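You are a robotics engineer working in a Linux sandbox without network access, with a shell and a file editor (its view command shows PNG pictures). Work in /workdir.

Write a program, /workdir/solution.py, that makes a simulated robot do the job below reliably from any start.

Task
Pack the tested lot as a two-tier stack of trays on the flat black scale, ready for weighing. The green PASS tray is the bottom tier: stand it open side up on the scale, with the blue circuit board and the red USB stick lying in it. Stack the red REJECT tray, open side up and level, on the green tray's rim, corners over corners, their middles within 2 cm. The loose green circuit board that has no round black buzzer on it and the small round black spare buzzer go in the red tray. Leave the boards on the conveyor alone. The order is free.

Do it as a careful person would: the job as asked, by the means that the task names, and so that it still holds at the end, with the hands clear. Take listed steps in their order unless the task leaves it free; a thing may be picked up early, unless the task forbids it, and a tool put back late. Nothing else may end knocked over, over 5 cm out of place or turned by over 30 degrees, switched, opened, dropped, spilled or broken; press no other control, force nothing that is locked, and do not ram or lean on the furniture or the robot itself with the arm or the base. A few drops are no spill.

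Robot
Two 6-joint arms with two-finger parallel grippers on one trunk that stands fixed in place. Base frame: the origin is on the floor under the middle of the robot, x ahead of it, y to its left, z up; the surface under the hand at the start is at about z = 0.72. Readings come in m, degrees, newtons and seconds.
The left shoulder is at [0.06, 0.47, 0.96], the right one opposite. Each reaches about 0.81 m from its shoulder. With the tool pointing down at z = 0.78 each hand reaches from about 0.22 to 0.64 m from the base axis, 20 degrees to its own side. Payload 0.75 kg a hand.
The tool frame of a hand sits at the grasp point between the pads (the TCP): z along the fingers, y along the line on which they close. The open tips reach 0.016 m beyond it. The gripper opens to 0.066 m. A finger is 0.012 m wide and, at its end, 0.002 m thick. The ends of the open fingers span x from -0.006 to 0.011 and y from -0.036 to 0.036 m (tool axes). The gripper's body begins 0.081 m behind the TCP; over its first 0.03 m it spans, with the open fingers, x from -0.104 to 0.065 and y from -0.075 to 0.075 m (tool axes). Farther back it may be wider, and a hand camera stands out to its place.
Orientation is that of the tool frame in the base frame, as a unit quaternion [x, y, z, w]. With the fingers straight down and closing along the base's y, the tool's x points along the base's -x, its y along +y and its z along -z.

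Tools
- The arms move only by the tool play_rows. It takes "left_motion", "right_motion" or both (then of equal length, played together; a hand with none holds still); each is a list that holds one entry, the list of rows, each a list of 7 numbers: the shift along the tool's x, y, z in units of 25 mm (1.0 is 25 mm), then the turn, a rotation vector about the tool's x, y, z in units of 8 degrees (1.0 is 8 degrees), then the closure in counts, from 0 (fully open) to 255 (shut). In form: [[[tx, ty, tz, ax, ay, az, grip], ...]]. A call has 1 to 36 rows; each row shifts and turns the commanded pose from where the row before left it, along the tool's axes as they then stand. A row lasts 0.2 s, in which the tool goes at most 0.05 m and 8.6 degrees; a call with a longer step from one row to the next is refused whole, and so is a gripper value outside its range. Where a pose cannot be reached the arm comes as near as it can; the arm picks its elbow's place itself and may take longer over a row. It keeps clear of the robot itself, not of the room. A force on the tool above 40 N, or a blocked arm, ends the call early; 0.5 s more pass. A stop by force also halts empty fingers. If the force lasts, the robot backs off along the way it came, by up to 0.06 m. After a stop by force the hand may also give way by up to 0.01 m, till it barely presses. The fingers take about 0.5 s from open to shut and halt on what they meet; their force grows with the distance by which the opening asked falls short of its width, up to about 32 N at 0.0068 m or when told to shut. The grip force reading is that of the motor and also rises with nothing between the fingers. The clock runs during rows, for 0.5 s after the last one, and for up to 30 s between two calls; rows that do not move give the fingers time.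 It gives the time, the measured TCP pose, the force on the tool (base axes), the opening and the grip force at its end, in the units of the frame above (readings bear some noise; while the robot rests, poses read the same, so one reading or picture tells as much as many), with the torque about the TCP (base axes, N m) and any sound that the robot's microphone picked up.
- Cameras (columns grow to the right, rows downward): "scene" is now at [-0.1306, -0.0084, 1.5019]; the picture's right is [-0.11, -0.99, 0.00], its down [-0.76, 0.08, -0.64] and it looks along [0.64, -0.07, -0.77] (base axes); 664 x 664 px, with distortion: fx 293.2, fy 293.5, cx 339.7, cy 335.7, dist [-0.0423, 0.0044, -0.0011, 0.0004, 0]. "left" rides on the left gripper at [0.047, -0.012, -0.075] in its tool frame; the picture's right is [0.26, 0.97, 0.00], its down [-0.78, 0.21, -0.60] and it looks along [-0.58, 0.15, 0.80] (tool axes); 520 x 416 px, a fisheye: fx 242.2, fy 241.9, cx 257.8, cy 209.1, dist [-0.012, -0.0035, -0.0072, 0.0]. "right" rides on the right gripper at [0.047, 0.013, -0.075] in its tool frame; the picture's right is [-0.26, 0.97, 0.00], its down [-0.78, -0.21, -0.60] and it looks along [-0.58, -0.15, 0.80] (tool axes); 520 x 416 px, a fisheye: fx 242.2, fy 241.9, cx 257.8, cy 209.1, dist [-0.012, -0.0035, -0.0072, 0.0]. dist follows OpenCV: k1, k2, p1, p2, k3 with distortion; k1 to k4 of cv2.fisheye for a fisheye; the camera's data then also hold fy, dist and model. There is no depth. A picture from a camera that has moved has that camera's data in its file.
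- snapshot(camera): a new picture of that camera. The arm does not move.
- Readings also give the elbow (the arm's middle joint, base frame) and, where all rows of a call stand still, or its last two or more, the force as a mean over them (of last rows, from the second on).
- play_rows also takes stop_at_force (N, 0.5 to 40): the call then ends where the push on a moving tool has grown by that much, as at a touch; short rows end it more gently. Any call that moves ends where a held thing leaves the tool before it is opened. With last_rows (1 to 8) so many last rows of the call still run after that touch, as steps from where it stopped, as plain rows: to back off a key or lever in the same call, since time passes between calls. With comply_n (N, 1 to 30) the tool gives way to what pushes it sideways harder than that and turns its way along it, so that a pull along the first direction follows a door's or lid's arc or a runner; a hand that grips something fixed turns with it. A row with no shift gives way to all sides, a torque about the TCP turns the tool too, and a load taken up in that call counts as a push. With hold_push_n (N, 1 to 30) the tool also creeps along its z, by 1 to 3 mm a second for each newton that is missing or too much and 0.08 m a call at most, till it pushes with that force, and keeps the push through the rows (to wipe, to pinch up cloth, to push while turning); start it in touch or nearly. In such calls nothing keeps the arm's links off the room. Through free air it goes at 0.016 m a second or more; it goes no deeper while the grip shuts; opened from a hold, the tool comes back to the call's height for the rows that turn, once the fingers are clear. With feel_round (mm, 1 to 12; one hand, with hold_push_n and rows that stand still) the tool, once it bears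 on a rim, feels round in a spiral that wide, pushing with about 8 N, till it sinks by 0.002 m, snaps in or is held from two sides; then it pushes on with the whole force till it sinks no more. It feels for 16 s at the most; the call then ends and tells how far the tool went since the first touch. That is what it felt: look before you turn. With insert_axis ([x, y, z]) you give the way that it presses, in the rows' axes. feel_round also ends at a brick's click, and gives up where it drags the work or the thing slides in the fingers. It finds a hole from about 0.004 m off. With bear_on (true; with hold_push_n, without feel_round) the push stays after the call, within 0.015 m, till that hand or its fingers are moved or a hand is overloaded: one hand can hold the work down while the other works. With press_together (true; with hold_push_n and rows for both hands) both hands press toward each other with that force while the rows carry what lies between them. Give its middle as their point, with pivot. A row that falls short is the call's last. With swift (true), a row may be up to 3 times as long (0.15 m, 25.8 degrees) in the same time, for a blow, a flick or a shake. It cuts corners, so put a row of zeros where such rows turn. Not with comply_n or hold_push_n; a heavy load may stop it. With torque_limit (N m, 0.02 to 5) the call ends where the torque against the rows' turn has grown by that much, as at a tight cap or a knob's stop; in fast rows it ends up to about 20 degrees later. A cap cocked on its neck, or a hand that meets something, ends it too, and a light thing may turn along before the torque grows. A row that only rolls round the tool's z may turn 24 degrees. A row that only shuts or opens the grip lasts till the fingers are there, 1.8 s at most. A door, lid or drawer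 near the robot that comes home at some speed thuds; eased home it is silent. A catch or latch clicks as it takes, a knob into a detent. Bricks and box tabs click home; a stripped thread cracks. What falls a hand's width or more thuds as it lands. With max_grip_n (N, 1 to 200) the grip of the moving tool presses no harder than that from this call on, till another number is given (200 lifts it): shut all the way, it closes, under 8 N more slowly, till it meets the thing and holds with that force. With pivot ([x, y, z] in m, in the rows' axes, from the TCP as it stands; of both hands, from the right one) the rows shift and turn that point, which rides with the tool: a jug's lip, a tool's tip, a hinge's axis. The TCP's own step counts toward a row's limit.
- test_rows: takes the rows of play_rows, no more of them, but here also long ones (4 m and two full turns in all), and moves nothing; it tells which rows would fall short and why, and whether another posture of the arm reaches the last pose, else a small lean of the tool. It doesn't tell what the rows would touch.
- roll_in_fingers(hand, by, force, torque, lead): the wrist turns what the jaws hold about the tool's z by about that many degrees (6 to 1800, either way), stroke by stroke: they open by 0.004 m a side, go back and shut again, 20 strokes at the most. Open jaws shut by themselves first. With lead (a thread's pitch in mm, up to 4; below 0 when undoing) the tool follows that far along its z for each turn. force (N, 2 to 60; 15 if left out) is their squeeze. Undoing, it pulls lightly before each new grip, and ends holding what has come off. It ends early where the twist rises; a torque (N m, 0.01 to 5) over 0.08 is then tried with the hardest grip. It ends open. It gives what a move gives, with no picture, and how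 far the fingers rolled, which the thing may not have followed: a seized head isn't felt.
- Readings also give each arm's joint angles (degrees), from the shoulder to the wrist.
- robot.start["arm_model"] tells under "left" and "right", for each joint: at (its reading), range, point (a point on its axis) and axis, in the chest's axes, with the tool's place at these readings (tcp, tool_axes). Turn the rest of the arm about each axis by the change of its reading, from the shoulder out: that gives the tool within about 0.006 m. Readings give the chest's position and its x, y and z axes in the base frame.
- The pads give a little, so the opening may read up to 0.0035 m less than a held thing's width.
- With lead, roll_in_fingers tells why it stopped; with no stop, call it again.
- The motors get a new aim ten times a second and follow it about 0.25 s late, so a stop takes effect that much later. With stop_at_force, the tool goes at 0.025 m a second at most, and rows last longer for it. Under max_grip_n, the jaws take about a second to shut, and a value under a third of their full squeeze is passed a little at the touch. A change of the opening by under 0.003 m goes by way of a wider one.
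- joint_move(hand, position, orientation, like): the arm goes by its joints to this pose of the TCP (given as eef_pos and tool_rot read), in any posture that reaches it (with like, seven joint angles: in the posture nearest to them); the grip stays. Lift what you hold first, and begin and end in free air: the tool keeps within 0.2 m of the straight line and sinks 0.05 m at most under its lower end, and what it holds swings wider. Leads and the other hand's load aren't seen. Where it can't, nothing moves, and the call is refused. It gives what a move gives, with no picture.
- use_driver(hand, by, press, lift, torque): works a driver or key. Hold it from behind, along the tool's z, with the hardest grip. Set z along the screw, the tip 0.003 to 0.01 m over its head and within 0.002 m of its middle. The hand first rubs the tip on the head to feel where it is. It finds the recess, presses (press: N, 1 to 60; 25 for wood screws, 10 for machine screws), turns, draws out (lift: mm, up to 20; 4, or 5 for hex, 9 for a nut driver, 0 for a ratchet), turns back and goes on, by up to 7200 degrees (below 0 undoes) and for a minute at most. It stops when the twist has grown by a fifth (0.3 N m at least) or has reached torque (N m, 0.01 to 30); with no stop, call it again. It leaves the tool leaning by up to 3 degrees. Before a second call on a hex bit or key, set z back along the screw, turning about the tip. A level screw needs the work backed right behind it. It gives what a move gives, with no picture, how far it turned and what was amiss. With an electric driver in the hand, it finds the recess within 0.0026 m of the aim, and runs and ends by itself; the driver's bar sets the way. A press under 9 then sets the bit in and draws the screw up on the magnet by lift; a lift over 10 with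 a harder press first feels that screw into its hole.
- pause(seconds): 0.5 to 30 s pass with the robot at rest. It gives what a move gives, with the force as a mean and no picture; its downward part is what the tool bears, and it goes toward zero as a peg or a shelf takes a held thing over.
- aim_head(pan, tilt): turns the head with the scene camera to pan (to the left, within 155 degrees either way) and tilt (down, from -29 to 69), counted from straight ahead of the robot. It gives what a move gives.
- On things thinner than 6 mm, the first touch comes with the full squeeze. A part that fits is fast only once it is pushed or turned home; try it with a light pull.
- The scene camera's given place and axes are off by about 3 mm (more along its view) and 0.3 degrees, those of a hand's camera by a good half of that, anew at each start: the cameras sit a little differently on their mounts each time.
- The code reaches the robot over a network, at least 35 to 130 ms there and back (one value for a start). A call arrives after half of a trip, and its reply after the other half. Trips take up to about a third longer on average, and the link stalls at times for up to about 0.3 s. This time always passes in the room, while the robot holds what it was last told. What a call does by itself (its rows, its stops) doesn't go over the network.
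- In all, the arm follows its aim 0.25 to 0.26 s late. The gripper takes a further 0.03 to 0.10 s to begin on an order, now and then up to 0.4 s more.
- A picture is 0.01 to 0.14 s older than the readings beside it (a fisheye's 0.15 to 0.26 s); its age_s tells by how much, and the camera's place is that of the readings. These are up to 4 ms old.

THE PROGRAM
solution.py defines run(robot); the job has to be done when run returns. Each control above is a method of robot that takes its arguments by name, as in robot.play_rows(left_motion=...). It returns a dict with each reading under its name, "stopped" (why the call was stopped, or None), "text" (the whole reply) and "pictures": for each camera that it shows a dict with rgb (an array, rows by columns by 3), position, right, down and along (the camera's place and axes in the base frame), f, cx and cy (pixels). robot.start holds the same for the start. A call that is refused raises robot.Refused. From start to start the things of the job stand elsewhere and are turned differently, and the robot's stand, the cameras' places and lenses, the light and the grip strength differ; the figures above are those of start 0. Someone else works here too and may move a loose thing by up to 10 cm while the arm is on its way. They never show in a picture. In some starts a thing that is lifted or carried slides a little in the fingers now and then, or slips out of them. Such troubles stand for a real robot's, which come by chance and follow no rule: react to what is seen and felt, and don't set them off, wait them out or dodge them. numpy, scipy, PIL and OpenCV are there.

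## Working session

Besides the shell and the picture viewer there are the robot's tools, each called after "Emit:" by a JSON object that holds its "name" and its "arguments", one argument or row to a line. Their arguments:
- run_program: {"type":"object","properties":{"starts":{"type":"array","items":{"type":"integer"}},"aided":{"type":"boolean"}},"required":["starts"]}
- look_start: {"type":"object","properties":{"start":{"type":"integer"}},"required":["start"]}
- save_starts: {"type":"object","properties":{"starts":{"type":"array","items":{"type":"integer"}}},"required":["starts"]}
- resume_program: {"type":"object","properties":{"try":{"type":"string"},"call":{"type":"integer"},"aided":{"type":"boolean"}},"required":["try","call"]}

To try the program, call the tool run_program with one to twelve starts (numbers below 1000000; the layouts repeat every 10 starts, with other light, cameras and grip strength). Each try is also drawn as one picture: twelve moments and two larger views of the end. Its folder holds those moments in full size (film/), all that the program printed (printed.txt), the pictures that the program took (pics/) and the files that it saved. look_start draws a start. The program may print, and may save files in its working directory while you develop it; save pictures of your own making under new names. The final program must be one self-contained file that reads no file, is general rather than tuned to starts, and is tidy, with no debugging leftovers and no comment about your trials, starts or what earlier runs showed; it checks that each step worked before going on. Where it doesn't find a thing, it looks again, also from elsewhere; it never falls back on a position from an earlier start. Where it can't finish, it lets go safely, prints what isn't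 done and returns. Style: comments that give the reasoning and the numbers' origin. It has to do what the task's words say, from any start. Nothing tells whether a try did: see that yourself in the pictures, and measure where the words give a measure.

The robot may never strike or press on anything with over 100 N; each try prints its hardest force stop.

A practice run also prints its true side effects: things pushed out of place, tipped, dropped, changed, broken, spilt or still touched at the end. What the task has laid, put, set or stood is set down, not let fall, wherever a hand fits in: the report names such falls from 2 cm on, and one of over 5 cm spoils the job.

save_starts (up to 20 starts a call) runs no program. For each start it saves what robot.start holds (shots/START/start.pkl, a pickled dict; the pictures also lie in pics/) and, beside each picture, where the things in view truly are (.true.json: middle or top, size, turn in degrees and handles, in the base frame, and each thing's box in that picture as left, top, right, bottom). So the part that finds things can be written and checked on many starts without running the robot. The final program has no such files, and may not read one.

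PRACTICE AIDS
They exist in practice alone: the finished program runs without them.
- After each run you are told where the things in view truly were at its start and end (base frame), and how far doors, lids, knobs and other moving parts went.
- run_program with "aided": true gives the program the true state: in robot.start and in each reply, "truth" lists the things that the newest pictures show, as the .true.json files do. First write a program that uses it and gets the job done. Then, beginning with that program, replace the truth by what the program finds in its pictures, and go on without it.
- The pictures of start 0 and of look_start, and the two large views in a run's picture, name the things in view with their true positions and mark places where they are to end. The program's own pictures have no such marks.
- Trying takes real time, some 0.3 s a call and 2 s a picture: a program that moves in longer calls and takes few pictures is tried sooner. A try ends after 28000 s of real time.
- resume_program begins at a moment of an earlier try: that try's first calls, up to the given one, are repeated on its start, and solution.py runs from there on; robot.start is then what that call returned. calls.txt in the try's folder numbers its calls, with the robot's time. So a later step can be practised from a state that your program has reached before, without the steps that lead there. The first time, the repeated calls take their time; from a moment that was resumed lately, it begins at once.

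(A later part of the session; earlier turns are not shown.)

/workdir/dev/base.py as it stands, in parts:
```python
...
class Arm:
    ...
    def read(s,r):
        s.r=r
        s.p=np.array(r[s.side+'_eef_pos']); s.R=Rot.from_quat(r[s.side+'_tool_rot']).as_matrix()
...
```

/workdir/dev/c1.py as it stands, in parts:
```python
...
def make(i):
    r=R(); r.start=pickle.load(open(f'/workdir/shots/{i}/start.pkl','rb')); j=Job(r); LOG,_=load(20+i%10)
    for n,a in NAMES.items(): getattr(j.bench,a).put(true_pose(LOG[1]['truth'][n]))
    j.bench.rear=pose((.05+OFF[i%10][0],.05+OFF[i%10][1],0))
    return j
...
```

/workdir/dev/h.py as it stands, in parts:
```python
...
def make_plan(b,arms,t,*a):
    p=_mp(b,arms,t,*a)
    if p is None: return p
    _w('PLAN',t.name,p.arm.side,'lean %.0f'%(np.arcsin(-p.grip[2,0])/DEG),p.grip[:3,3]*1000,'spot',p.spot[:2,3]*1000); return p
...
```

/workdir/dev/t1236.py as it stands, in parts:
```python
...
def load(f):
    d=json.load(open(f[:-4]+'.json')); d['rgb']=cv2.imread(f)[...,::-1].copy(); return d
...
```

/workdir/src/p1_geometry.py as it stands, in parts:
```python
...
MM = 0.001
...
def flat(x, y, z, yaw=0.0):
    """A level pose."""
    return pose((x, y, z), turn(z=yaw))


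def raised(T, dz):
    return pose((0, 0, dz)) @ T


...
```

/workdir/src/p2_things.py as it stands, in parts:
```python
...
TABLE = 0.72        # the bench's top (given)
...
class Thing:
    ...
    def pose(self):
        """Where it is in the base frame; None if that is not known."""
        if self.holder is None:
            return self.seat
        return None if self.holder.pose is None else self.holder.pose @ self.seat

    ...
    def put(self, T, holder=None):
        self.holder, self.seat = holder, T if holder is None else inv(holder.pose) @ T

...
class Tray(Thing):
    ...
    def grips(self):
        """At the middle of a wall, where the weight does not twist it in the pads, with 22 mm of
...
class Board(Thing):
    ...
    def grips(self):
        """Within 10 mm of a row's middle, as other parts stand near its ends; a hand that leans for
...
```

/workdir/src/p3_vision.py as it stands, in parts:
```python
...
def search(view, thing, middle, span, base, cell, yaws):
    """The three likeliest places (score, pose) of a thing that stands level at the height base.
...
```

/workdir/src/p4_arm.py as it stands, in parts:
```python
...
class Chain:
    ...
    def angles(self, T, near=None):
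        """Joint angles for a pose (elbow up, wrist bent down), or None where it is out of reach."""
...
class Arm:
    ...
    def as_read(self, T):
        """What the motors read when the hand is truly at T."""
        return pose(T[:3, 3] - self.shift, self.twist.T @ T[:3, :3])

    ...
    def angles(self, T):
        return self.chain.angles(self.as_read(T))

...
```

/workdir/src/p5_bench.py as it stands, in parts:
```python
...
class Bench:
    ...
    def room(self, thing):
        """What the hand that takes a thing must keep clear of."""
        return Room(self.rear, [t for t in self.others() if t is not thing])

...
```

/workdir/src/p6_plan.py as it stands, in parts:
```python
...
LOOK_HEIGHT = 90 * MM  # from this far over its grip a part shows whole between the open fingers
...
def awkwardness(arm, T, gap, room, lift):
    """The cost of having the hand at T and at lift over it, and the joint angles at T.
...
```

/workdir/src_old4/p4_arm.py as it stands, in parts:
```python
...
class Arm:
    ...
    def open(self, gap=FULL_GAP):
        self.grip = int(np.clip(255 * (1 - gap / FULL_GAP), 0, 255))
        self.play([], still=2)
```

View /workdir/runs/046_start41111/film.png

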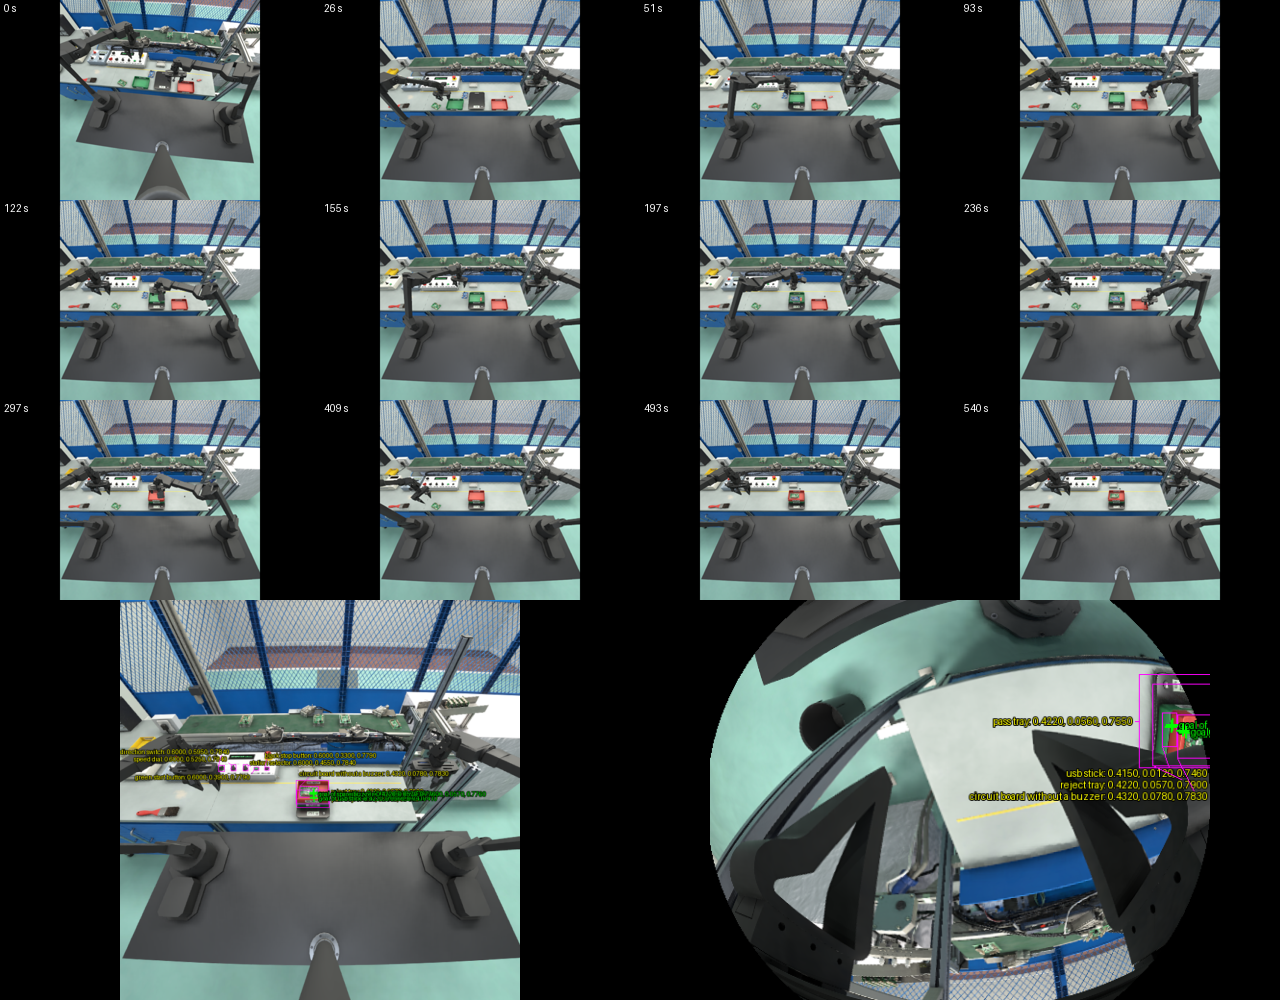

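```bash
cd /workdir && cat dev/sheet.py; ls runs/046_start41111/pics | grep png | tr '\n' ' '; echo; grep -v "play_rows" runs/046_start41111/calls.txt | tr '\n' ';' | cut -c1-2500; echo; ls runs/046_start41888/pics | grep png | tr '\n' ' '
```

```text
import sys,cv2,numpy as np,glob,os
def sheet(files,out,cols=3,fx=1.25,crop=None):
    ims=[]
    for f in files:
        im=cv2.imread(f)
        if crop: im=im[crop[1]:crop[3],crop[0]:crop[2]]
        elif im.shape[0]!=416: im=cv2.resize(im[150:566,72:592],(520,416))
        im=cv2.resize(im,None,fx=fx,fy=fx,interpolation=cv2.INTER_CUBIC)
        cv2.putText(im,os.path.basename(f)[:-4],(5,18),0,0.6,(0,255,255),2)
        ims.append(im)
    while len(ims)%cols: ims.append(ims[0]*0)
    cv2.imwrite(out,np.vstack([np.hstack(ims[i:i+cols]) for i in range(0,len(ims),cols)]))
if __name__=='__main__':
    d=sys.argv[1]; cols=int(sys.argv[2]); fx=float(sys.argv[3])
    fs=[sorted(glob.glob(f'{d}/pics/{int(n):03d}_*.png'))[0] for n in sys.argv[4:]]
    sheet(fs,'v/a.png',cols,fx)
000_left.png 000_right.png 000_scene.png 007_scene.png 011_left.png 016_left.png 024_left.png 039_scene.png 042_right.png 046_right.png 048_right.png 063_right.png 080_right.png 083_scene.png 086_left.png 091_left.png 093_left.png 107_left.png 121_left.png 124_scene.png 128_right.png 132_right.png 139_left.png 142_left.png 144_left.png 146_left.png 153_left.png 159_left.png 161_scene.png 164_right.png 167_right.png 169_right.png 180_right.png 192_right.png 200_scene.png 202_right.png 204_right.png 206_right.png 211_left.png 213_left.png 215_scene.png 217_left.png 222_left.png 224_left.png 238_left.png 256_left.png 258_scene.png 260_left.png 262_scene.png 264_left.png 266_scene.png 268_left.png 270_scene.png 272_left.png 274_scene.png 
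1 1.7 s aim_head;2 2.5 s joint_move;3 3.4 s joint_move;6 9.8 s snapshot;9 21.5 s snapshot;13 27.5 s snapshot;19 38.2 s snapshot;31 56.3 s snapshot;33 75.2 s snapshot;36 81.3 s snapshot;38 84.0 s snapshot;50 102.6 s snapshot;64 122.4 s snapshot;66 131.0 s snapshot;68 146.6 s snapshot;72 158.3 s snapshot;74 161.0 s snapshot;86 180.2 s snapshot;98 202.0 s snapshot;100 211.7 s snapshot;103 224.6 s snapshot;107 231.1 s snapshot;113 243.3 s snapshot;115 250.2 s snapshot;117 251.7 s snapshot;119 253.1 s snapshot;126 260.2 s snapshot;131 269.7 s snapshot;133 273.7 s snapshot;135 296.9 s snapshot;138 304.9 s snapshot;140 307.2 s snapshot;150 318.5 s snapshot;161 331.1 s snapshot;164 335.3 s joint_move;169 344.5 s snapshot;171 350.6 s snapshot;173 354.4 s snapshot;175 358.0 s snapshot;179 373.1 s snapshot;181 382.6 s snapshot;183 388.2 s snapshot;185 398.8 s snapshot;189 411.0 s snapshot;191 413.7 s snapshot;204 435.0 s snapshot;221 469.0 s snapshot;223 477.4 s snapshot;225 485.2 s snapshot;227 493.4 s snapshot;229 501.0 s snapshot;231 509.0 s snapshot;233 516.6 s snapshot;235 524.5 s snapshot;237 532.1 s snapshot;239 540.3 s snapshot;

000_left.png 000_right.png 000_scene.png 007_scene.png 011_left.png 017_left.png 025_left.png 042_scene.png 045_right.png 049_right.png 051_right.png 062_right.png 081_right.png 084_scene.png 087_left.png 092_left.png 094_left.png 109_left.png 127_left.png 130_scene.png 133_right.png 138_right.png 145_left.png 149_left.png 151_left.png 153_left.png 164_left.png 167_left.png 170_left.png 172_left.png 180_left.png 186_left.png 188_scene.png 191_right.png 195_right.png 199_right.png 201_right.png 210_right.png 222_right.png 232_right.png 240_right.png 243_scene.png 246_right.png 251_right.png 253_right.png 260_right.png 264_right.png 278_right.png 281_scene.png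 283_left.png 287_left.png 289_left.png 302_left.png 315_left.png 317_scene.png 
```

```bash
cd /workdir && python3 dev/sheet.py runs/046_start41111 4 0.95 169 180 192 200 202 204 206 211 && cp v/a.png v/b.png && python3 dev/sheet.py runs/046_start41888 4 0.95 199 201 210 222 232 240 253 260; sed -n 158,170p runs/046_start41111/calls.txt
```

```text
158 328.6 s play_rows
159 329.8 s play_rows
160 330.9 s play_rows
161 331.1 s snapshot
162 332.6 s play_rows
163 334.5 s play_rows
164 335.3 s joint_move
165 336.5 s play_rows
166 338.8 s play_rows
167 340.6 s play_rows
168 344.4 s play_rows
169 344.5 s snapshot
170 350.5 s play_rows
```

View /workdir/v/b.png

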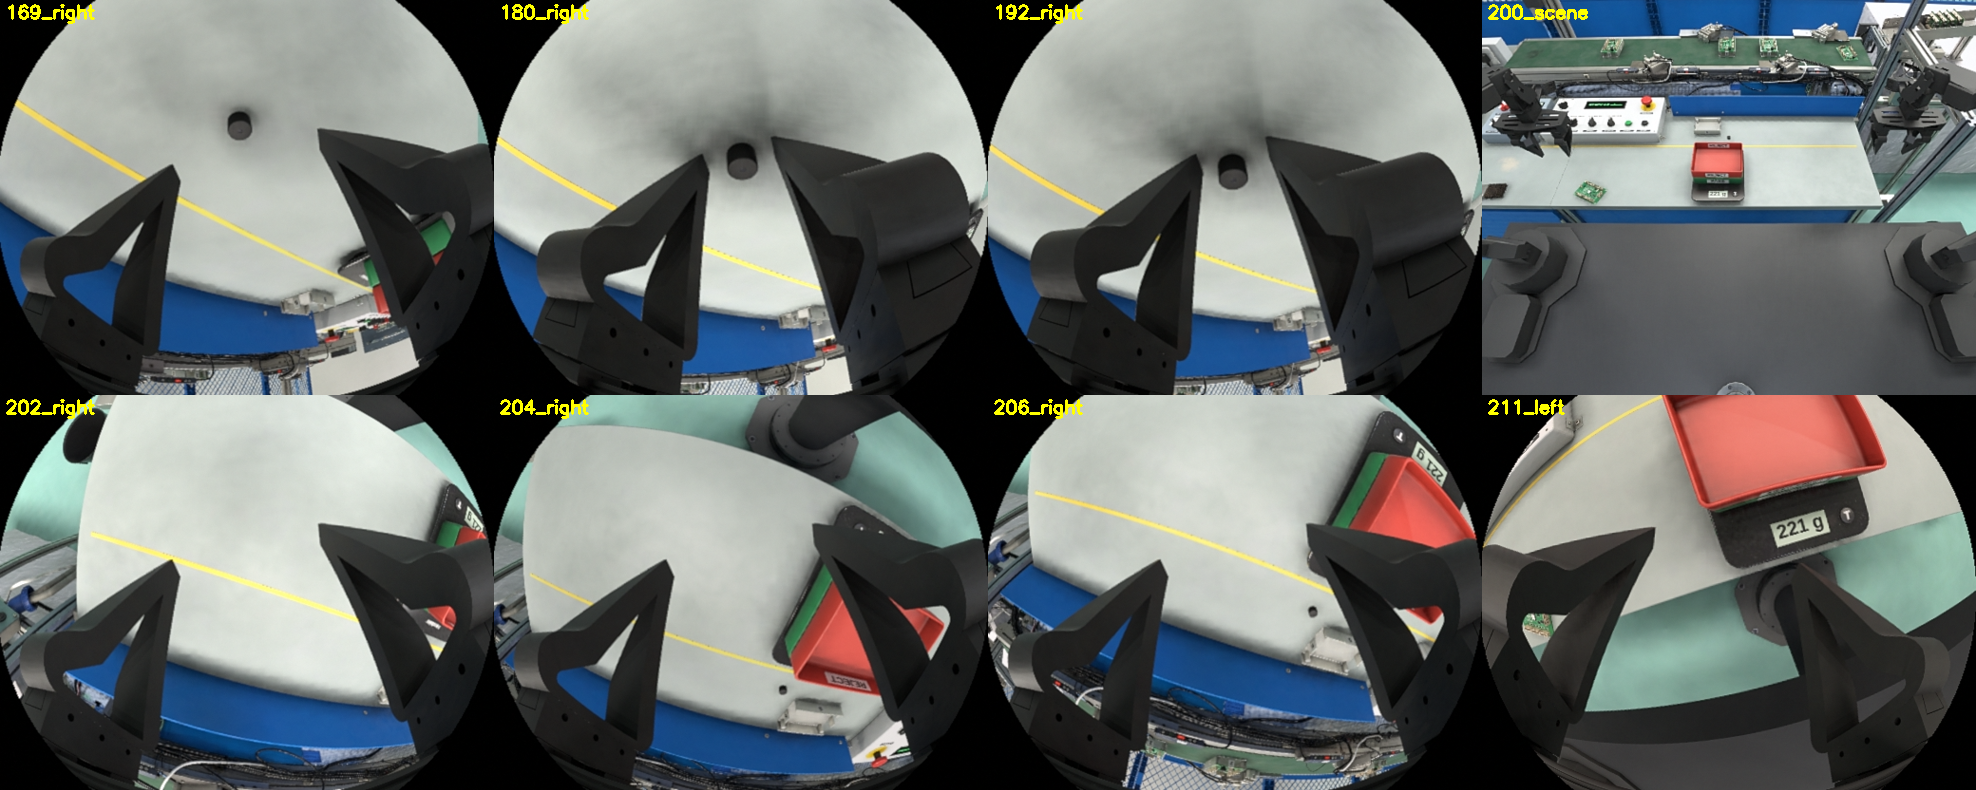

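View /workdir/v/a.png

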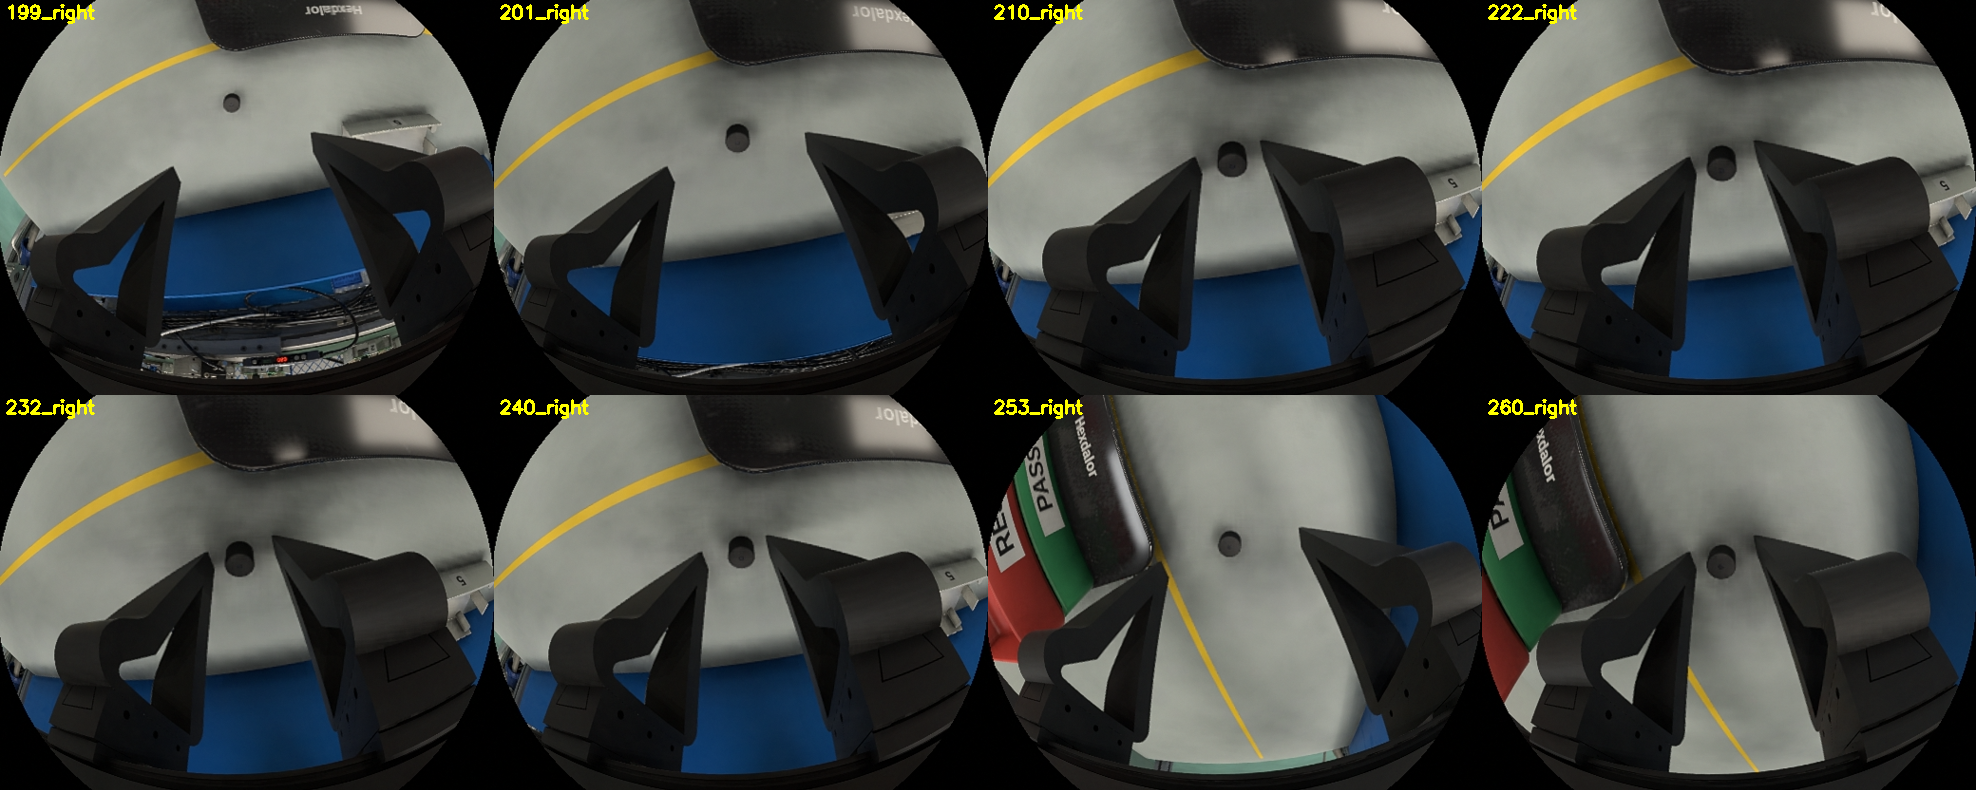

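```bash
cd /workdir && cat > solution.py <<'E'
def run(robot):
    s=robot.start
    print(s['right_eef_pos'],s['right_tool_rot'],s['right_finger_gap'],s['right_finger_force'],s['t'],s.get('stopped'))
    for i in range(5):
        r=robot.snapshot(camera='right' if i%2==0 else 'scene')
        print([(t['centre'],t.get('tilt'),t['yaw']) for t in r['truth'] if t['name']=='spare buzzer'])
        robot.pause(seconds=0.5)
E
cat dev/mc2.py | head -60
```

```text
# how often does a move by someone leave no plan?
from c1 import *
import sys,time
OFF={0:(0,0),1:(0,0),2:(-.05,-.05),3:(-.05,-.05),4:(0,0),5:(-.05,0),6:(0,0),7:(-.05,-.05),8:(-.05,-.05),9:(0,0)}
def free(b,t,T,i):
    ox,oy=OFF[i]; pts=apply(T,np.vstack([t.rim[0],[[0,0,0]]]))
    if T[0,3]<0.315+ox or T[1,3]<-0.455+oy or pts[:,0].max()>0.695+ox or pts[:,1].min()<-0.50+oy: return False
    if ((pts[:,0]>0.565+ox)&(pts[:,1]>0.27+oy)).any(): return False
    s=b.scale.pose
    if ((abs(pts[:,0]-s[0,3]-.22)<.04)&(abs(pts[:,1]-s[1,3]-.05)<.055)).any(): return False
    for o in b.others(t):
        if o.holder is None:
            if any(o.covers(p,.008) for p in pts): return False
            if (np.abs(apply(inv(T)@o.pose,o.rim[0])[:,:2])<t.size[:2]/2+.008).all(1).any(): return False
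    return True
def cases(i,N,hook=None):
    rng=np.random.default_rng(i); j=make(i); b=j.bench
    if hook: hook(j,OFF[i])
    while b.todo():
        t=next(t for t in b.todo() if b.ready(t)); h=b.homes[t]; T0=t.pose; n=0
        while n<N:
            r,a=rng.uniform(0,.06),rng.uniform(0,6.283); T=pose((r*np.cos(a),r*np.sin(a),0))@T0@flat(0,0,0,rng.uniform(-3.14,3.14))
            if not free(b,t,T,i): continue
            n+=1; t.put(T); yield j,t,T
        t.put(T0); p=make_plan(b,j.arms,t); t.put(p.target,h)
def feasible(j,t):
    b=j.bench; room=b.room(t)
    for arm in (j.arms if t.pose[1,3]>0 else j.arms[::-1]):
        for grip in t.grips():
            for op in t.openings:
                c,q=awkwardness(arm,t.pose@grip,op,room,LOOK_HEIGHT)
                if q is not None and c<3: return True
    return make_plan(b,j.arms,t) is not None
if __name__=='__main__':
  for i in map(int,sys.argv[2:]):
    bad=[];n=0;t0=time.time()
    for j,t,T in cases(i,int(sys.argv[1])):
        n+=1
        if not feasible(j,t): bad.append('%s(%.0f %.0f %.0f)'%(t.name[0]+t.name.split()[-1][:2],T[0,3]*1000,T[1,3]*1000,wrap(yaw_of(T),np.pi)/DEG))
    print(i,len(bad),'/',n,*bad,'%.0fs'%(time.time()-t0),flush=True)
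```

Emit:
{"name": "resume_program", "arguments": {
  "try": "046_start41111",
  "call": 162,
  "aided": true
}}

```text
start 41111: the program ran to its end; ended at 338 s after 10 calls; force stops 0; side effects: buzzer is still touched; picture: runs/047_start41111/film.png
truly, at the start (base frame, m): pass tray middle [0.354, 0.275, 0.737], turned -91.0 degrees; kitchen scale pan top [0.428, 0.056, 0.738], turned -90.0 degrees; circuit board middle [0.486, 0.192, 0.727], turned 86.0 degrees; pass tray top [0.354, 0.275, 0.723], turned -91.0 degrees; usb stick middle [0.46, -0.325, 0.724], turned -70.0 degrees; reject tray middle [0.35, -0.175, 0.737], turned -90.0 degrees; circuit board without a buzzer middle [0.341, 0.479, 0.726], turned 156.0 degrees; reject tray top [0.35, -0.175, 0.723], turned -90.0 degrees; spare buzzer middle [0.465, -0.251, 0.725], turned -47.0 degrees; kitchen scale tare button middle [0.324, 0.001, 0.739], slid to -0.0 (shut 0.0, open 0.002); kitchen scale middle [0.41, 0.056, 0.729], turned -90.0 degrees; black stop button middle [0.6, 0.33, 0.779], slid to -0.0 (shut 0.0, open 0.005); green start button middle [0.6, 0.39, 0.779], slid to -0.0 (shut 0.0, open 0.005); station selector middle [0.6, 0.455, 0.784], turned to 60.0 degrees (shut 0.0, open 120.0); red emergency stop middle [0.695, 0.335, 0.799], slid to 0.0 (shut 0.0, open 0.008); speed dial middle [0.6, 0.525, 0.784], turned to 60.0 degrees (shut 0.0, open 120.0)
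truly, at the end (base frame, m): pass tray middle [0.423, 0.056, 0.755], turned -91.0 degrees; kitchen scale pan top [0.428, 0.056, 0.738], turned -90.0 degrees; circuit board middle [0.423, 0.075, 0.749], turned -1.0 degrees; pass tray top [0.423, 0.056, 0.741], turned -91.0 degrees; usb stick middle [0.416, 0.012, 0.746], turned 0.0 degrees; reject tray middle [0.422, 0.057, 0.79], turned -91.0 degrees; circuit board without a buzzer middle [0.341, 0.479, 0.726], turned 156.0 degrees; reject tray top [0.422, 0.057, 0.776], turned -91.0 degrees; spare buzzer middle [0.464, -0.25, 0.726], turned -47.0 degrees; kitchen scale tare button middle [0.324, 0.001, 0.739], slid to -0.0 (shut 0.0, open 0.002); kitchen scale middle [0.41, 0.056, 0.729], turned -90.0 degrees; right switch lead middle [0.774, -0.233, 0.853]; right cylinder cable middle [0.782, -0.191, 0.851]; station selector middle [0.6, 0.455, 0.784], turned to 60.0 degrees (shut 0.0, open 120.0); green start button middle [0.6, 0.39, 0.779], slid to -0.0 (shut 0.0, open 0.005); speed dial middle [0.6, 0.525, 0.784], turned to 60.0 degrees (shut 0.0, open 120.0)
truly, parts that move: kitchen scale tare button slides from 0 (shut) to 2 (open) mm: -0 at the start, -0 to -0 on the way, -0 at the end; black stop button slides from 0 (shut) to 5 (open) mm: -0 at the start, -0 to -0 on the way, -0 at the end; green start button slides from 0 (shut) to 5 (open) mm: -0 at the start, -0 to -0 on the way, -0 at the end; station selector turns from 0 (shut) to 120 (open) degrees: 60 at the start, 60 to 60 on the way, 60 at the end; red emergency stop slides from 0 (shut) to 8 (open) mm: 0 at the start, 0 to 0 on the way, 0 at the end; speed dial turns from 0 (shut) to 120 (open) degrees: 60 at the start, 60 to 60 on the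 way, 60 at the end; direction switch turns from 0 (shut) to 90 (open) degrees: 90 at the start, 90 to 90 on the way, 90 at the end; main switch turns from 0 (shut) to 90 (open) degrees: 90 at the start, 90 to 90 on the way, 90 at the end
[0.4621, -0.2586, 0.7403] [-0.471, 0.874, 0.08, 0.089] 0.0108 33.3 331.2 None
[([0.464, -0.25, 0.725], 1, -47.0)]
[([0.464, -0.25, 0.726], 1, -47.0)]
[([0.464, -0.25, 0.726], 1, -47.0)]
[([0.464, -0.25, 0.726], 1, -47.0)]
[([0.464, -0.25, 0.726], 1, -47.0)]
```

Emit:
{"name": "resume_program", "arguments": {
  "try": "046_start41111",
  "call": 163,
  "aided": true
}}

```text
start 41111: the program ran to its end; ended at 343 s after 10 calls; force stops 0; side effects: buzzer is still touched; picture: runs/048_start41111/film.png
truly, at the start (base frame, m): pass tray middle [0.354, 0.275, 0.737], turned -91.0 degrees; kitchen scale pan top [0.428, 0.056, 0.738], turned -90.0 degrees; circuit board middle [0.486, 0.192, 0.727], turned 86.0 degrees; pass tray top [0.354, 0.275, 0.723], turned -91.0 degrees; usb stick middle [0.46, -0.325, 0.724], turned -70.0 degrees; reject tray middle [0.35, -0.175, 0.737], turned -90.0 degrees; circuit board without a buzzer middle [0.341, 0.479, 0.726], turned 156.0 degrees; reject tray top [0.35, -0.175, 0.723], turned -90.0 degrees; spare buzzer middle [0.465, -0.251, 0.725], turned -47.0 degrees; kitchen scale tare button middle [0.324, 0.001, 0.739], slid to -0.0 (shut 0.0, open 0.002); kitchen scale middle [0.41, 0.056, 0.729], turned -90.0 degrees; black stop button middle [0.6, 0.33, 0.779], slid to -0.0 (shut 0.0, open 0.005); green start button middle [0.6, 0.39, 0.779], slid to -0.0 (shut 0.0, open 0.005); station selector middle [0.6, 0.455, 0.784], turned to 60.0 degrees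 (shut 0.0, open 120.0); red emergency stop middle [0.695, 0.335, 0.799], slid to 0.0 (shut 0.0, open 0.008); speed dial middle [0.6, 0.525, 0.784], turned to 60.0 degrees (shut 0.0, open 120.0)
truly, at the end (base frame, m): pass tray middle [0.423, 0.056, 0.755], turned -91.0 degrees; kitchen scale pan top [0.428, 0.056, 0.738], turned -90.0 degrees; pass tray top [0.423, 0.056, 0.741], turned -91.0 degrees; reject tray middle [0.422, 0.057, 0.79], turned -91.0 degrees; circuit board without a buzzer middle [0.341, 0.479, 0.726], turned 156.0 degrees; reject tray top [0.422, 0.057, 0.776], turned -91.0 degrees; spare buzzer middle [0.422, 0.014, 0.844], turned -18.0 degrees; kitchen scale middle [0.41, 0.056, 0.729], turned -90.0 degrees; kitchen scale tare button middle [0.324, 0.001, 0.739], slid to -0.0 (shut 0.0, open 0.002); number five board carrier middle [0.63, 0.106, 0.733], turned 0.0 degrees; station selector middle [0.6, 0.455, 0.784], turned to 60.0 degrees (shut 0.0, open 120.0); right amplifier lead middle [0.786, -0.057, 0.814]; black stop button middle [0.6, 0.33, 0.779], slid to -0.0 (shut 0.0, open 0.005); green start button middle [0.6, 0.39, 0.779], slid to -0.0 (shut 0.0, open 0.005); speed dial middle [0.6, 0.525, 0.784], turned to 60.0 degrees (shut 0.0, open 120.0); left second amplifier lead middle [0.791, 0.133, 0.846]
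truly, parts that move: kitchen scale tare button slides from 0 (shut) to 2 (open) mm: -0 at the start, -0 to -0 on the way, -0 at the end; black stop button slides from 0 (shut) to 5 (open) mm: -0 at the start, -0 to -0 on the way, -0 at the end; green start button slides from 0 (shut) to 5 (open) mm: -0 at the start, -0 to -0 on the way, -0 at the end; station selector turns from 0 (shut) to 120 (open) degrees: 60 at the start, 60 to 60 on the way, 60 at the end; red emergency stop slides from 0 (shut) to 8 (open) mm: 0 at the start, 0 to 0 on the way, 0 at the end; speed dial turns from 0 (shut) to 120 (open) degrees: 60 at the start, 60 to 60 on the way, 60 at the end
[0.4216, 0.0059, 0.8617] [-0.678, 0.724, 0.103, 0.071] 0.0108 33.3 336.8 None
[([0.421, 0.014, 0.844], 1, -18.0)]
[([0.422, 0.014, 0.844], 1, -18.0)]
[([0.422, 0.014, 0.844], 1, -18.0)]
[([0.422, 0.014, 0.844], 1, -18.0)]
[([0.422, 0.014, 0.844], 1, -18.0)]
```

```bash
cd /workdir && cp dev/final_v4.py solution.py && cat dev/c1.py && cat dev/buz.py dev/drop.py
```

```text
# offline: plans from the true layouts
from lib import *
import time
NAMES={'kitchen scale':'scale','pass tray':'green','reject tray':'red','circuit board':'blue','circuit board without a buzzer':'board','usb stick':'stick','spare buzzer':'buzzer'}
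class R: pass
OFF={0:(0,0),1:(0,0),2:(-.05,-.05),3:(-.05,-.05),4:(0,0),5:(-.05,0),6:(0,0),7:(-.05,-.05),8:(-.05,-.05),9:(0,0)}
def make(i):
    r=R(); r.start=pickle.load(open(f'/workdir/shots/{i}/start.pkl','rb')); j=Job(r); LOG,_=load(20+i%10)
    for n,a in NAMES.items(): getattr(j.bench,a).put(true_pose(LOG[1]['truth'][n]))
    j.bench.rear=pose((.05+OFF[i%10][0],.05+OFF[i%10][1],0))
    return j
if __name__=='__main__':
  for i in range(10):
    j=make(i); b=j.bench; out=''; t0=time.time()
    for t,h in b.homes.items():
        try: p=make_plan(b,j.arms,t)
        finally: pass
        a=p.arm; q0=a.angles(t.pose@p.grip); q1=a.angles(h.pose@p.spot@p.grip); lean=np.arcsin(-p.grip[2,0])/DEG
        out+='| %s%s c%.0f l%.0f r%.0f>%.0f '%(t.name[0]+t.name.split()[-1][0],a.side[0],p.cost,lean,q0[5]/DEG,q1[5]/DEG)
        if t is b.red:
            w=j.arms[a is j.arms[0]]; P=j.post(p,w)
            out+='w%s eye%s'%((((p.target@p.grip)-h.pose)[:2,3]*1000).round(),(((P@w.mount)-h.pose)[:2,3]*1000).round())
        t.put(h.pose@p.spot,h)
    print(i,out,'%.1fs'%(time.time()-t0))

# ======== buzzer test ========
_rf=Bench.refit
def _rf2(b,v,t,g,*a,**k):
    T=_rf(b,v,t,g,*a,**k)
    if _ST and t is b.buzzer:
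        arm=_ST[0].arm; s,U=search_near(b.masked(v,t),t,g,10*MM)
        if T is not None:
            off,sight=(T-g)[:3,3],(T-v.place)[:3,3]; dz=off[2]; off=off-sight*off[2]/sight[2]
            _w('STRADDLE',off@arm.hand[:3,:2]*1000,'dz %.1f'%(dz*1000),'search %.2f'%s,(U-g)[:3,3]@arm.hand[:3,:2]*1000,'share %.2f/%d'%(_F[1].share,_F[1].shown))
        else: _w('STRADDLE None')
    return T
Bench.refit=_rf2; _ST=[]
_sd=Job.straddle
def _sd2(j,p):
    _ST[:]=[p]; _w('BEGIN')
    try: _sd(j,p)
    finally: _ST.clear()
Job.straddle=_sd2
def _work(j):
    j.robot.aim_head(pan=0,tilt=55)
    for a in j.arms: a.resync()
    for i in range(4):
        try:
            j.survey(); t=j.bench.buzzer
            if t.pose is None: j.seek(t)
            p=j.pick(t); j.failed+= [p,p]
            p.arm.move(raised(p.arm.hand,30*MM)); _w('held gap %.1f'%(p.arm.gap*1000))
            p.arm.touch_down(t.pose@p.grip,12*MM); j.release(p.arm)
        except Trouble: j.recover()
Job.work=_work

# ======== dev: injected drops ========
_carry=Job.carry; _DROP={}
def _dcarry(self,plan,end):
    if _DROP.get('job') is not self:
        _DROP.clear(); _DROP['job']=self; _DROP['rng']=np.random.default_rng(int(abs(self.robot.start['pictures']['scene']['f'])*1000))
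    rng=_DROP['rng']
    if plan.thing.name not in _DROP:
        _DROP[plan.thing.name]=1
        path=way(self.bench,plan,plan.held,end,plan.arm.q)
        want=rng.uniform(0.0,0.19)
        k=next((i for i,T in enumerate(path) if i>2 and apart(T@inv(plan.grip),end)<want),len(path)-1)
        plan.arm.trace(path[:k+1]); plan.arm.set_gap(plan.arm.gap+0.012); plan.arm.move(raised(plan.arm.hand,.015)); plan.arm.set_gap(0)
        if plan.arm.gap<plan.thing.thickness[0]: raise Trouble('INJECTED %s %.0f mm before its place'%(plan.thing.name,apart(plan.held,end)*1000))
    return _carry(self,plan,end)
Job.carry=_dcarry
```

```bash
cd /workdir/dev && cat lib.py | head -30; cat > r1.py <<'E'
# map: where can a fallen buzzer be taken from, with the stack built?
from c1 import *
import sys
def built(i):
    j=make(i); b=j.bench
    for t in (b.green,b.stick,b.blue,b.red):
        p=make_plan(b,j.arms,t); t.put(p.target,b.homes[t])
    b.board.put(None)
    return j
def why(j,T):
    b=j.bench; t=b.buzzer; t.put(T); room=b.room(t); n=collections.Counter()
    for arm in j.arms:
        for g in t.grips():
            P=T@g; q=arm.angles(P)
            if q is None: n[arm.side,'reach']+=1; continue
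            if arm.chain.angles(arm.as_read(raised(P,LOOK_HEIGHT)),q) is None: n[arm.side,'high']+=1; continue
            c,q=awkwardness(arm,P,22*MM,room,LOOK_HEIGHT)
            n[arm.side,'clear' if q is None else 'ok']+=1
    return dict(n)
if __name__=='__main__':
    j=built(1); b=j.bench
    for x,y in ((.579,.025),(.584,.032),(.59,.03),(.57,.02)):
        print(x,y,why(j,flat(x,y,TABLE)),make_plan(b,j.arms,b.buzzer) is not None)
    print(b.red.pose[:3,3])
E
python3 r1.py
```

```text
import glob,pickle,json,os,sys
for f in sorted(glob.glob('/workdir/src/p*.py')): exec(compile(open(f).read(),f,'exec'))
np.set_printoptions(precision=1,suppress=True,linewidth=190)
def readT(r,side): return pose(r[side+'_eef_pos'],Rotation.from_quat(r[side+'_tool_rot']).as_matrix())
def true_pose(t):
    yaw=t['yaw']+(90 if t['size'][1]>t['size'][0] else 0)
    return flat(t['centre'][0],t['centre'][1],t['foot_top_z'][0],yaw*DEG)
def truths(i):
    d={}
    for c in ['scene','left','right']:
        for t in json.load(open(f'/workdir/shots/{i}/pics/000_{c}.true.json'))['things']:
            if 'size' in t and 'centre' in t: d[t['name']]=t
    return d
def mmdeg(d): return np.r_[d[:3]*1000,d[3:]/DEG]
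def draw(view,fits,fx=2):
    im=cv2.resize(view.lens['rgb'][...,::-1].copy(),None,fx=fx,fy=fx,interpolation=cv2.INTER_CUBIC)
    for f in fits:
        if f.pose is None: continue
        p,found,good,r=getattr(f,'debug',([],[],[],0))
        for a,b,g in zip(view.project(apply(f.pose,p)),found,good):
            cv2.circle(im,tuple(np.round((a+.5)*fx-.5).astype(int)),1,(0,255,255) if g else (255,0,255),-1)
    return im
def ray(view,uv):
    from scipy.optimize import least_squares
    f=lambda a: view.project(apply(view.place,[[a[0],a[1],1.0]]))[0]-uv
    a=least_squares(f,[0,0.]).x; d=view.place[:3,:3]@np.r_[a,1]; return view.place[:3,3],d/np.linalg.norm(d)
def hit(view,uv,axis,val):
    o,d=ray(view,np.array(uv,float)); return o+d*(val-o[axis])/d[axis]
def load(s,run='005'): return pickle.load(open(f'/workdir/runs/{run}_start{s}/log.pkl','rb'))
0.579 0.025 {('left', 'reach'): 140, ('left', 'clear'): 4, ('right', 'reach'): 144} False
0.584 0.032 {('left', 'reach'): 140, ('left', 'clear'): 4, ('right', 'reach'): 144} False
0.59 0.03 {('left', 'reach'): 142, ('left', 'clear'): 2, ('right', 'reach'): 144} False
0.57 0.02 {('left', 'reach'): 138, ('left', 'clear'): 6, ('right', 'reach'): 144} False
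[0.4 0.1 0.8]
```

```bash
cd /workdir; grep -l "max_grip" runs/*/solution.py | head; python3 - <<'E'
import glob,re,collections
n=collections.Counter()
for f in sorted(glob.glob('/workdir/runs/*/log.txt')):
    L=open(f).read().split('\n'); last=None
    for i,l in enumerate(L):
        m=re.search(r'picked (.*) gap',l)
        if m: last=m.group(1); n[last]+=1
        if 'TROUBLE' in l and ('left the tool' in l or 'slipped' in l):
            n['slip '+str(last)]+=1
            if last in('buzzer',):
                print(f[14:-8],l[:90]); print('   '+'\n   '.join(x[:170] for x in L[i+1:i+7]))
print(n)
E
```

```text
009_start33 [32] TROUBLE stopped in row 3 (right hand): the held thing left the tool; the commanded po
   [37] TRUE MOVE reject tray [5. 9. 0.] tilt 0
   [37] survey scale[9 2 0 0] green tray[11  6  0  0] red tray[11  0  0  0] blue board[6 4 0 0] green board[6 1 0 0] USB stick[ 8 -6  0  1] buzzer[  8   1  -4 -45]
   [37] PLAN buzzer right cost 12.3 lean -28 [ 4.2 -7.3 16.9] spot [ 50. -27.]
   [40] see right red tray moved 0 0.71 1.00 [0.5 1.1] err [11.1  0.4  0.   0.2  0. ] shift [12.3  6.3 -1.8] [-0.7 -1.7 -0.3]
   [44] see right buzzer moved 8 0.48 1.00 [3. 3.] err [ 16.1   4.1  -3.7 -45.    0. ]
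   [46] TRUE MOVE spare buzzer [-14. -53.   0.] tilt 90
Counter({'green tray': 203, 'buzzer': 195, 'blue board': 173, 'red tray': 168, 'USB stick': 165, 'green board': 159, 'slip green tray': 12, 'slip red tray': 9, 'slip blue board': 8, 'slip green board': 7, 'slip buzzer': 1})
```

```bash
cd /workdir && ls runs/047_start41111/pics runs/048_start41111/pics | grep right.png; python3 - <<'E'
import cv2,glob,numpy as np
fs=['runs/046_start41111/pics/180_right.png','runs/046_start41111/pics/192_right.png',sorted(glob.glob('runs/047_start41111/pics/*right.png'))[-1],sorted(glob.glob('runs/048_start41111/pics/*right.png'))[-1]]
ims=[cv2.resize(np.uint8(255*(cv2.imread(f)[110:260,185:335]/255.)**0.55),None,fx=3.2,fy=3.2,interpolation=cv2.INTER_CUBIC) for f in fs]
cv2.imwrite('v/a.png',np.hstack(ims))
E
cat runs/046_start41111/printed.txt | head; python3 - <<'E'
import json
d=json.load(open('/workdir/shots/1/pics/000_scene.true.json'))
print([t for t in d['things'] if t['name']=='spare buzzer'])
E
```

```text
195_right.png
199_right.png
203_right.png
197_right.png
201_right.png
205_right.png
Trying again, as a move was stopped in row 6 (right hand): the held thing left the tool; the commanded pose is now the measured one.
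Trying again, as no arm can take the buzzer to the red tray.
Trying again, as no arm can take the buzzer to the red tray.
Trying again, as no arm can take the buzzer to the red tray.
Trying again, as no arm can take the buzzer to the red tray.
Trying again, as no arm can take the buzzer to the red tray.
Not done: putting the buzzer in the red tray.
[{'name': 'spare buzzer', 'centre': [0.465, -0.251, 0.725], 'size': [0.013, 0.013, 0.01], 'yaw': -47.0, 'tilt': 0, 'foot_top_z': [0.72, 0.73], 'box': [467, 366, 473, 372]}]
```

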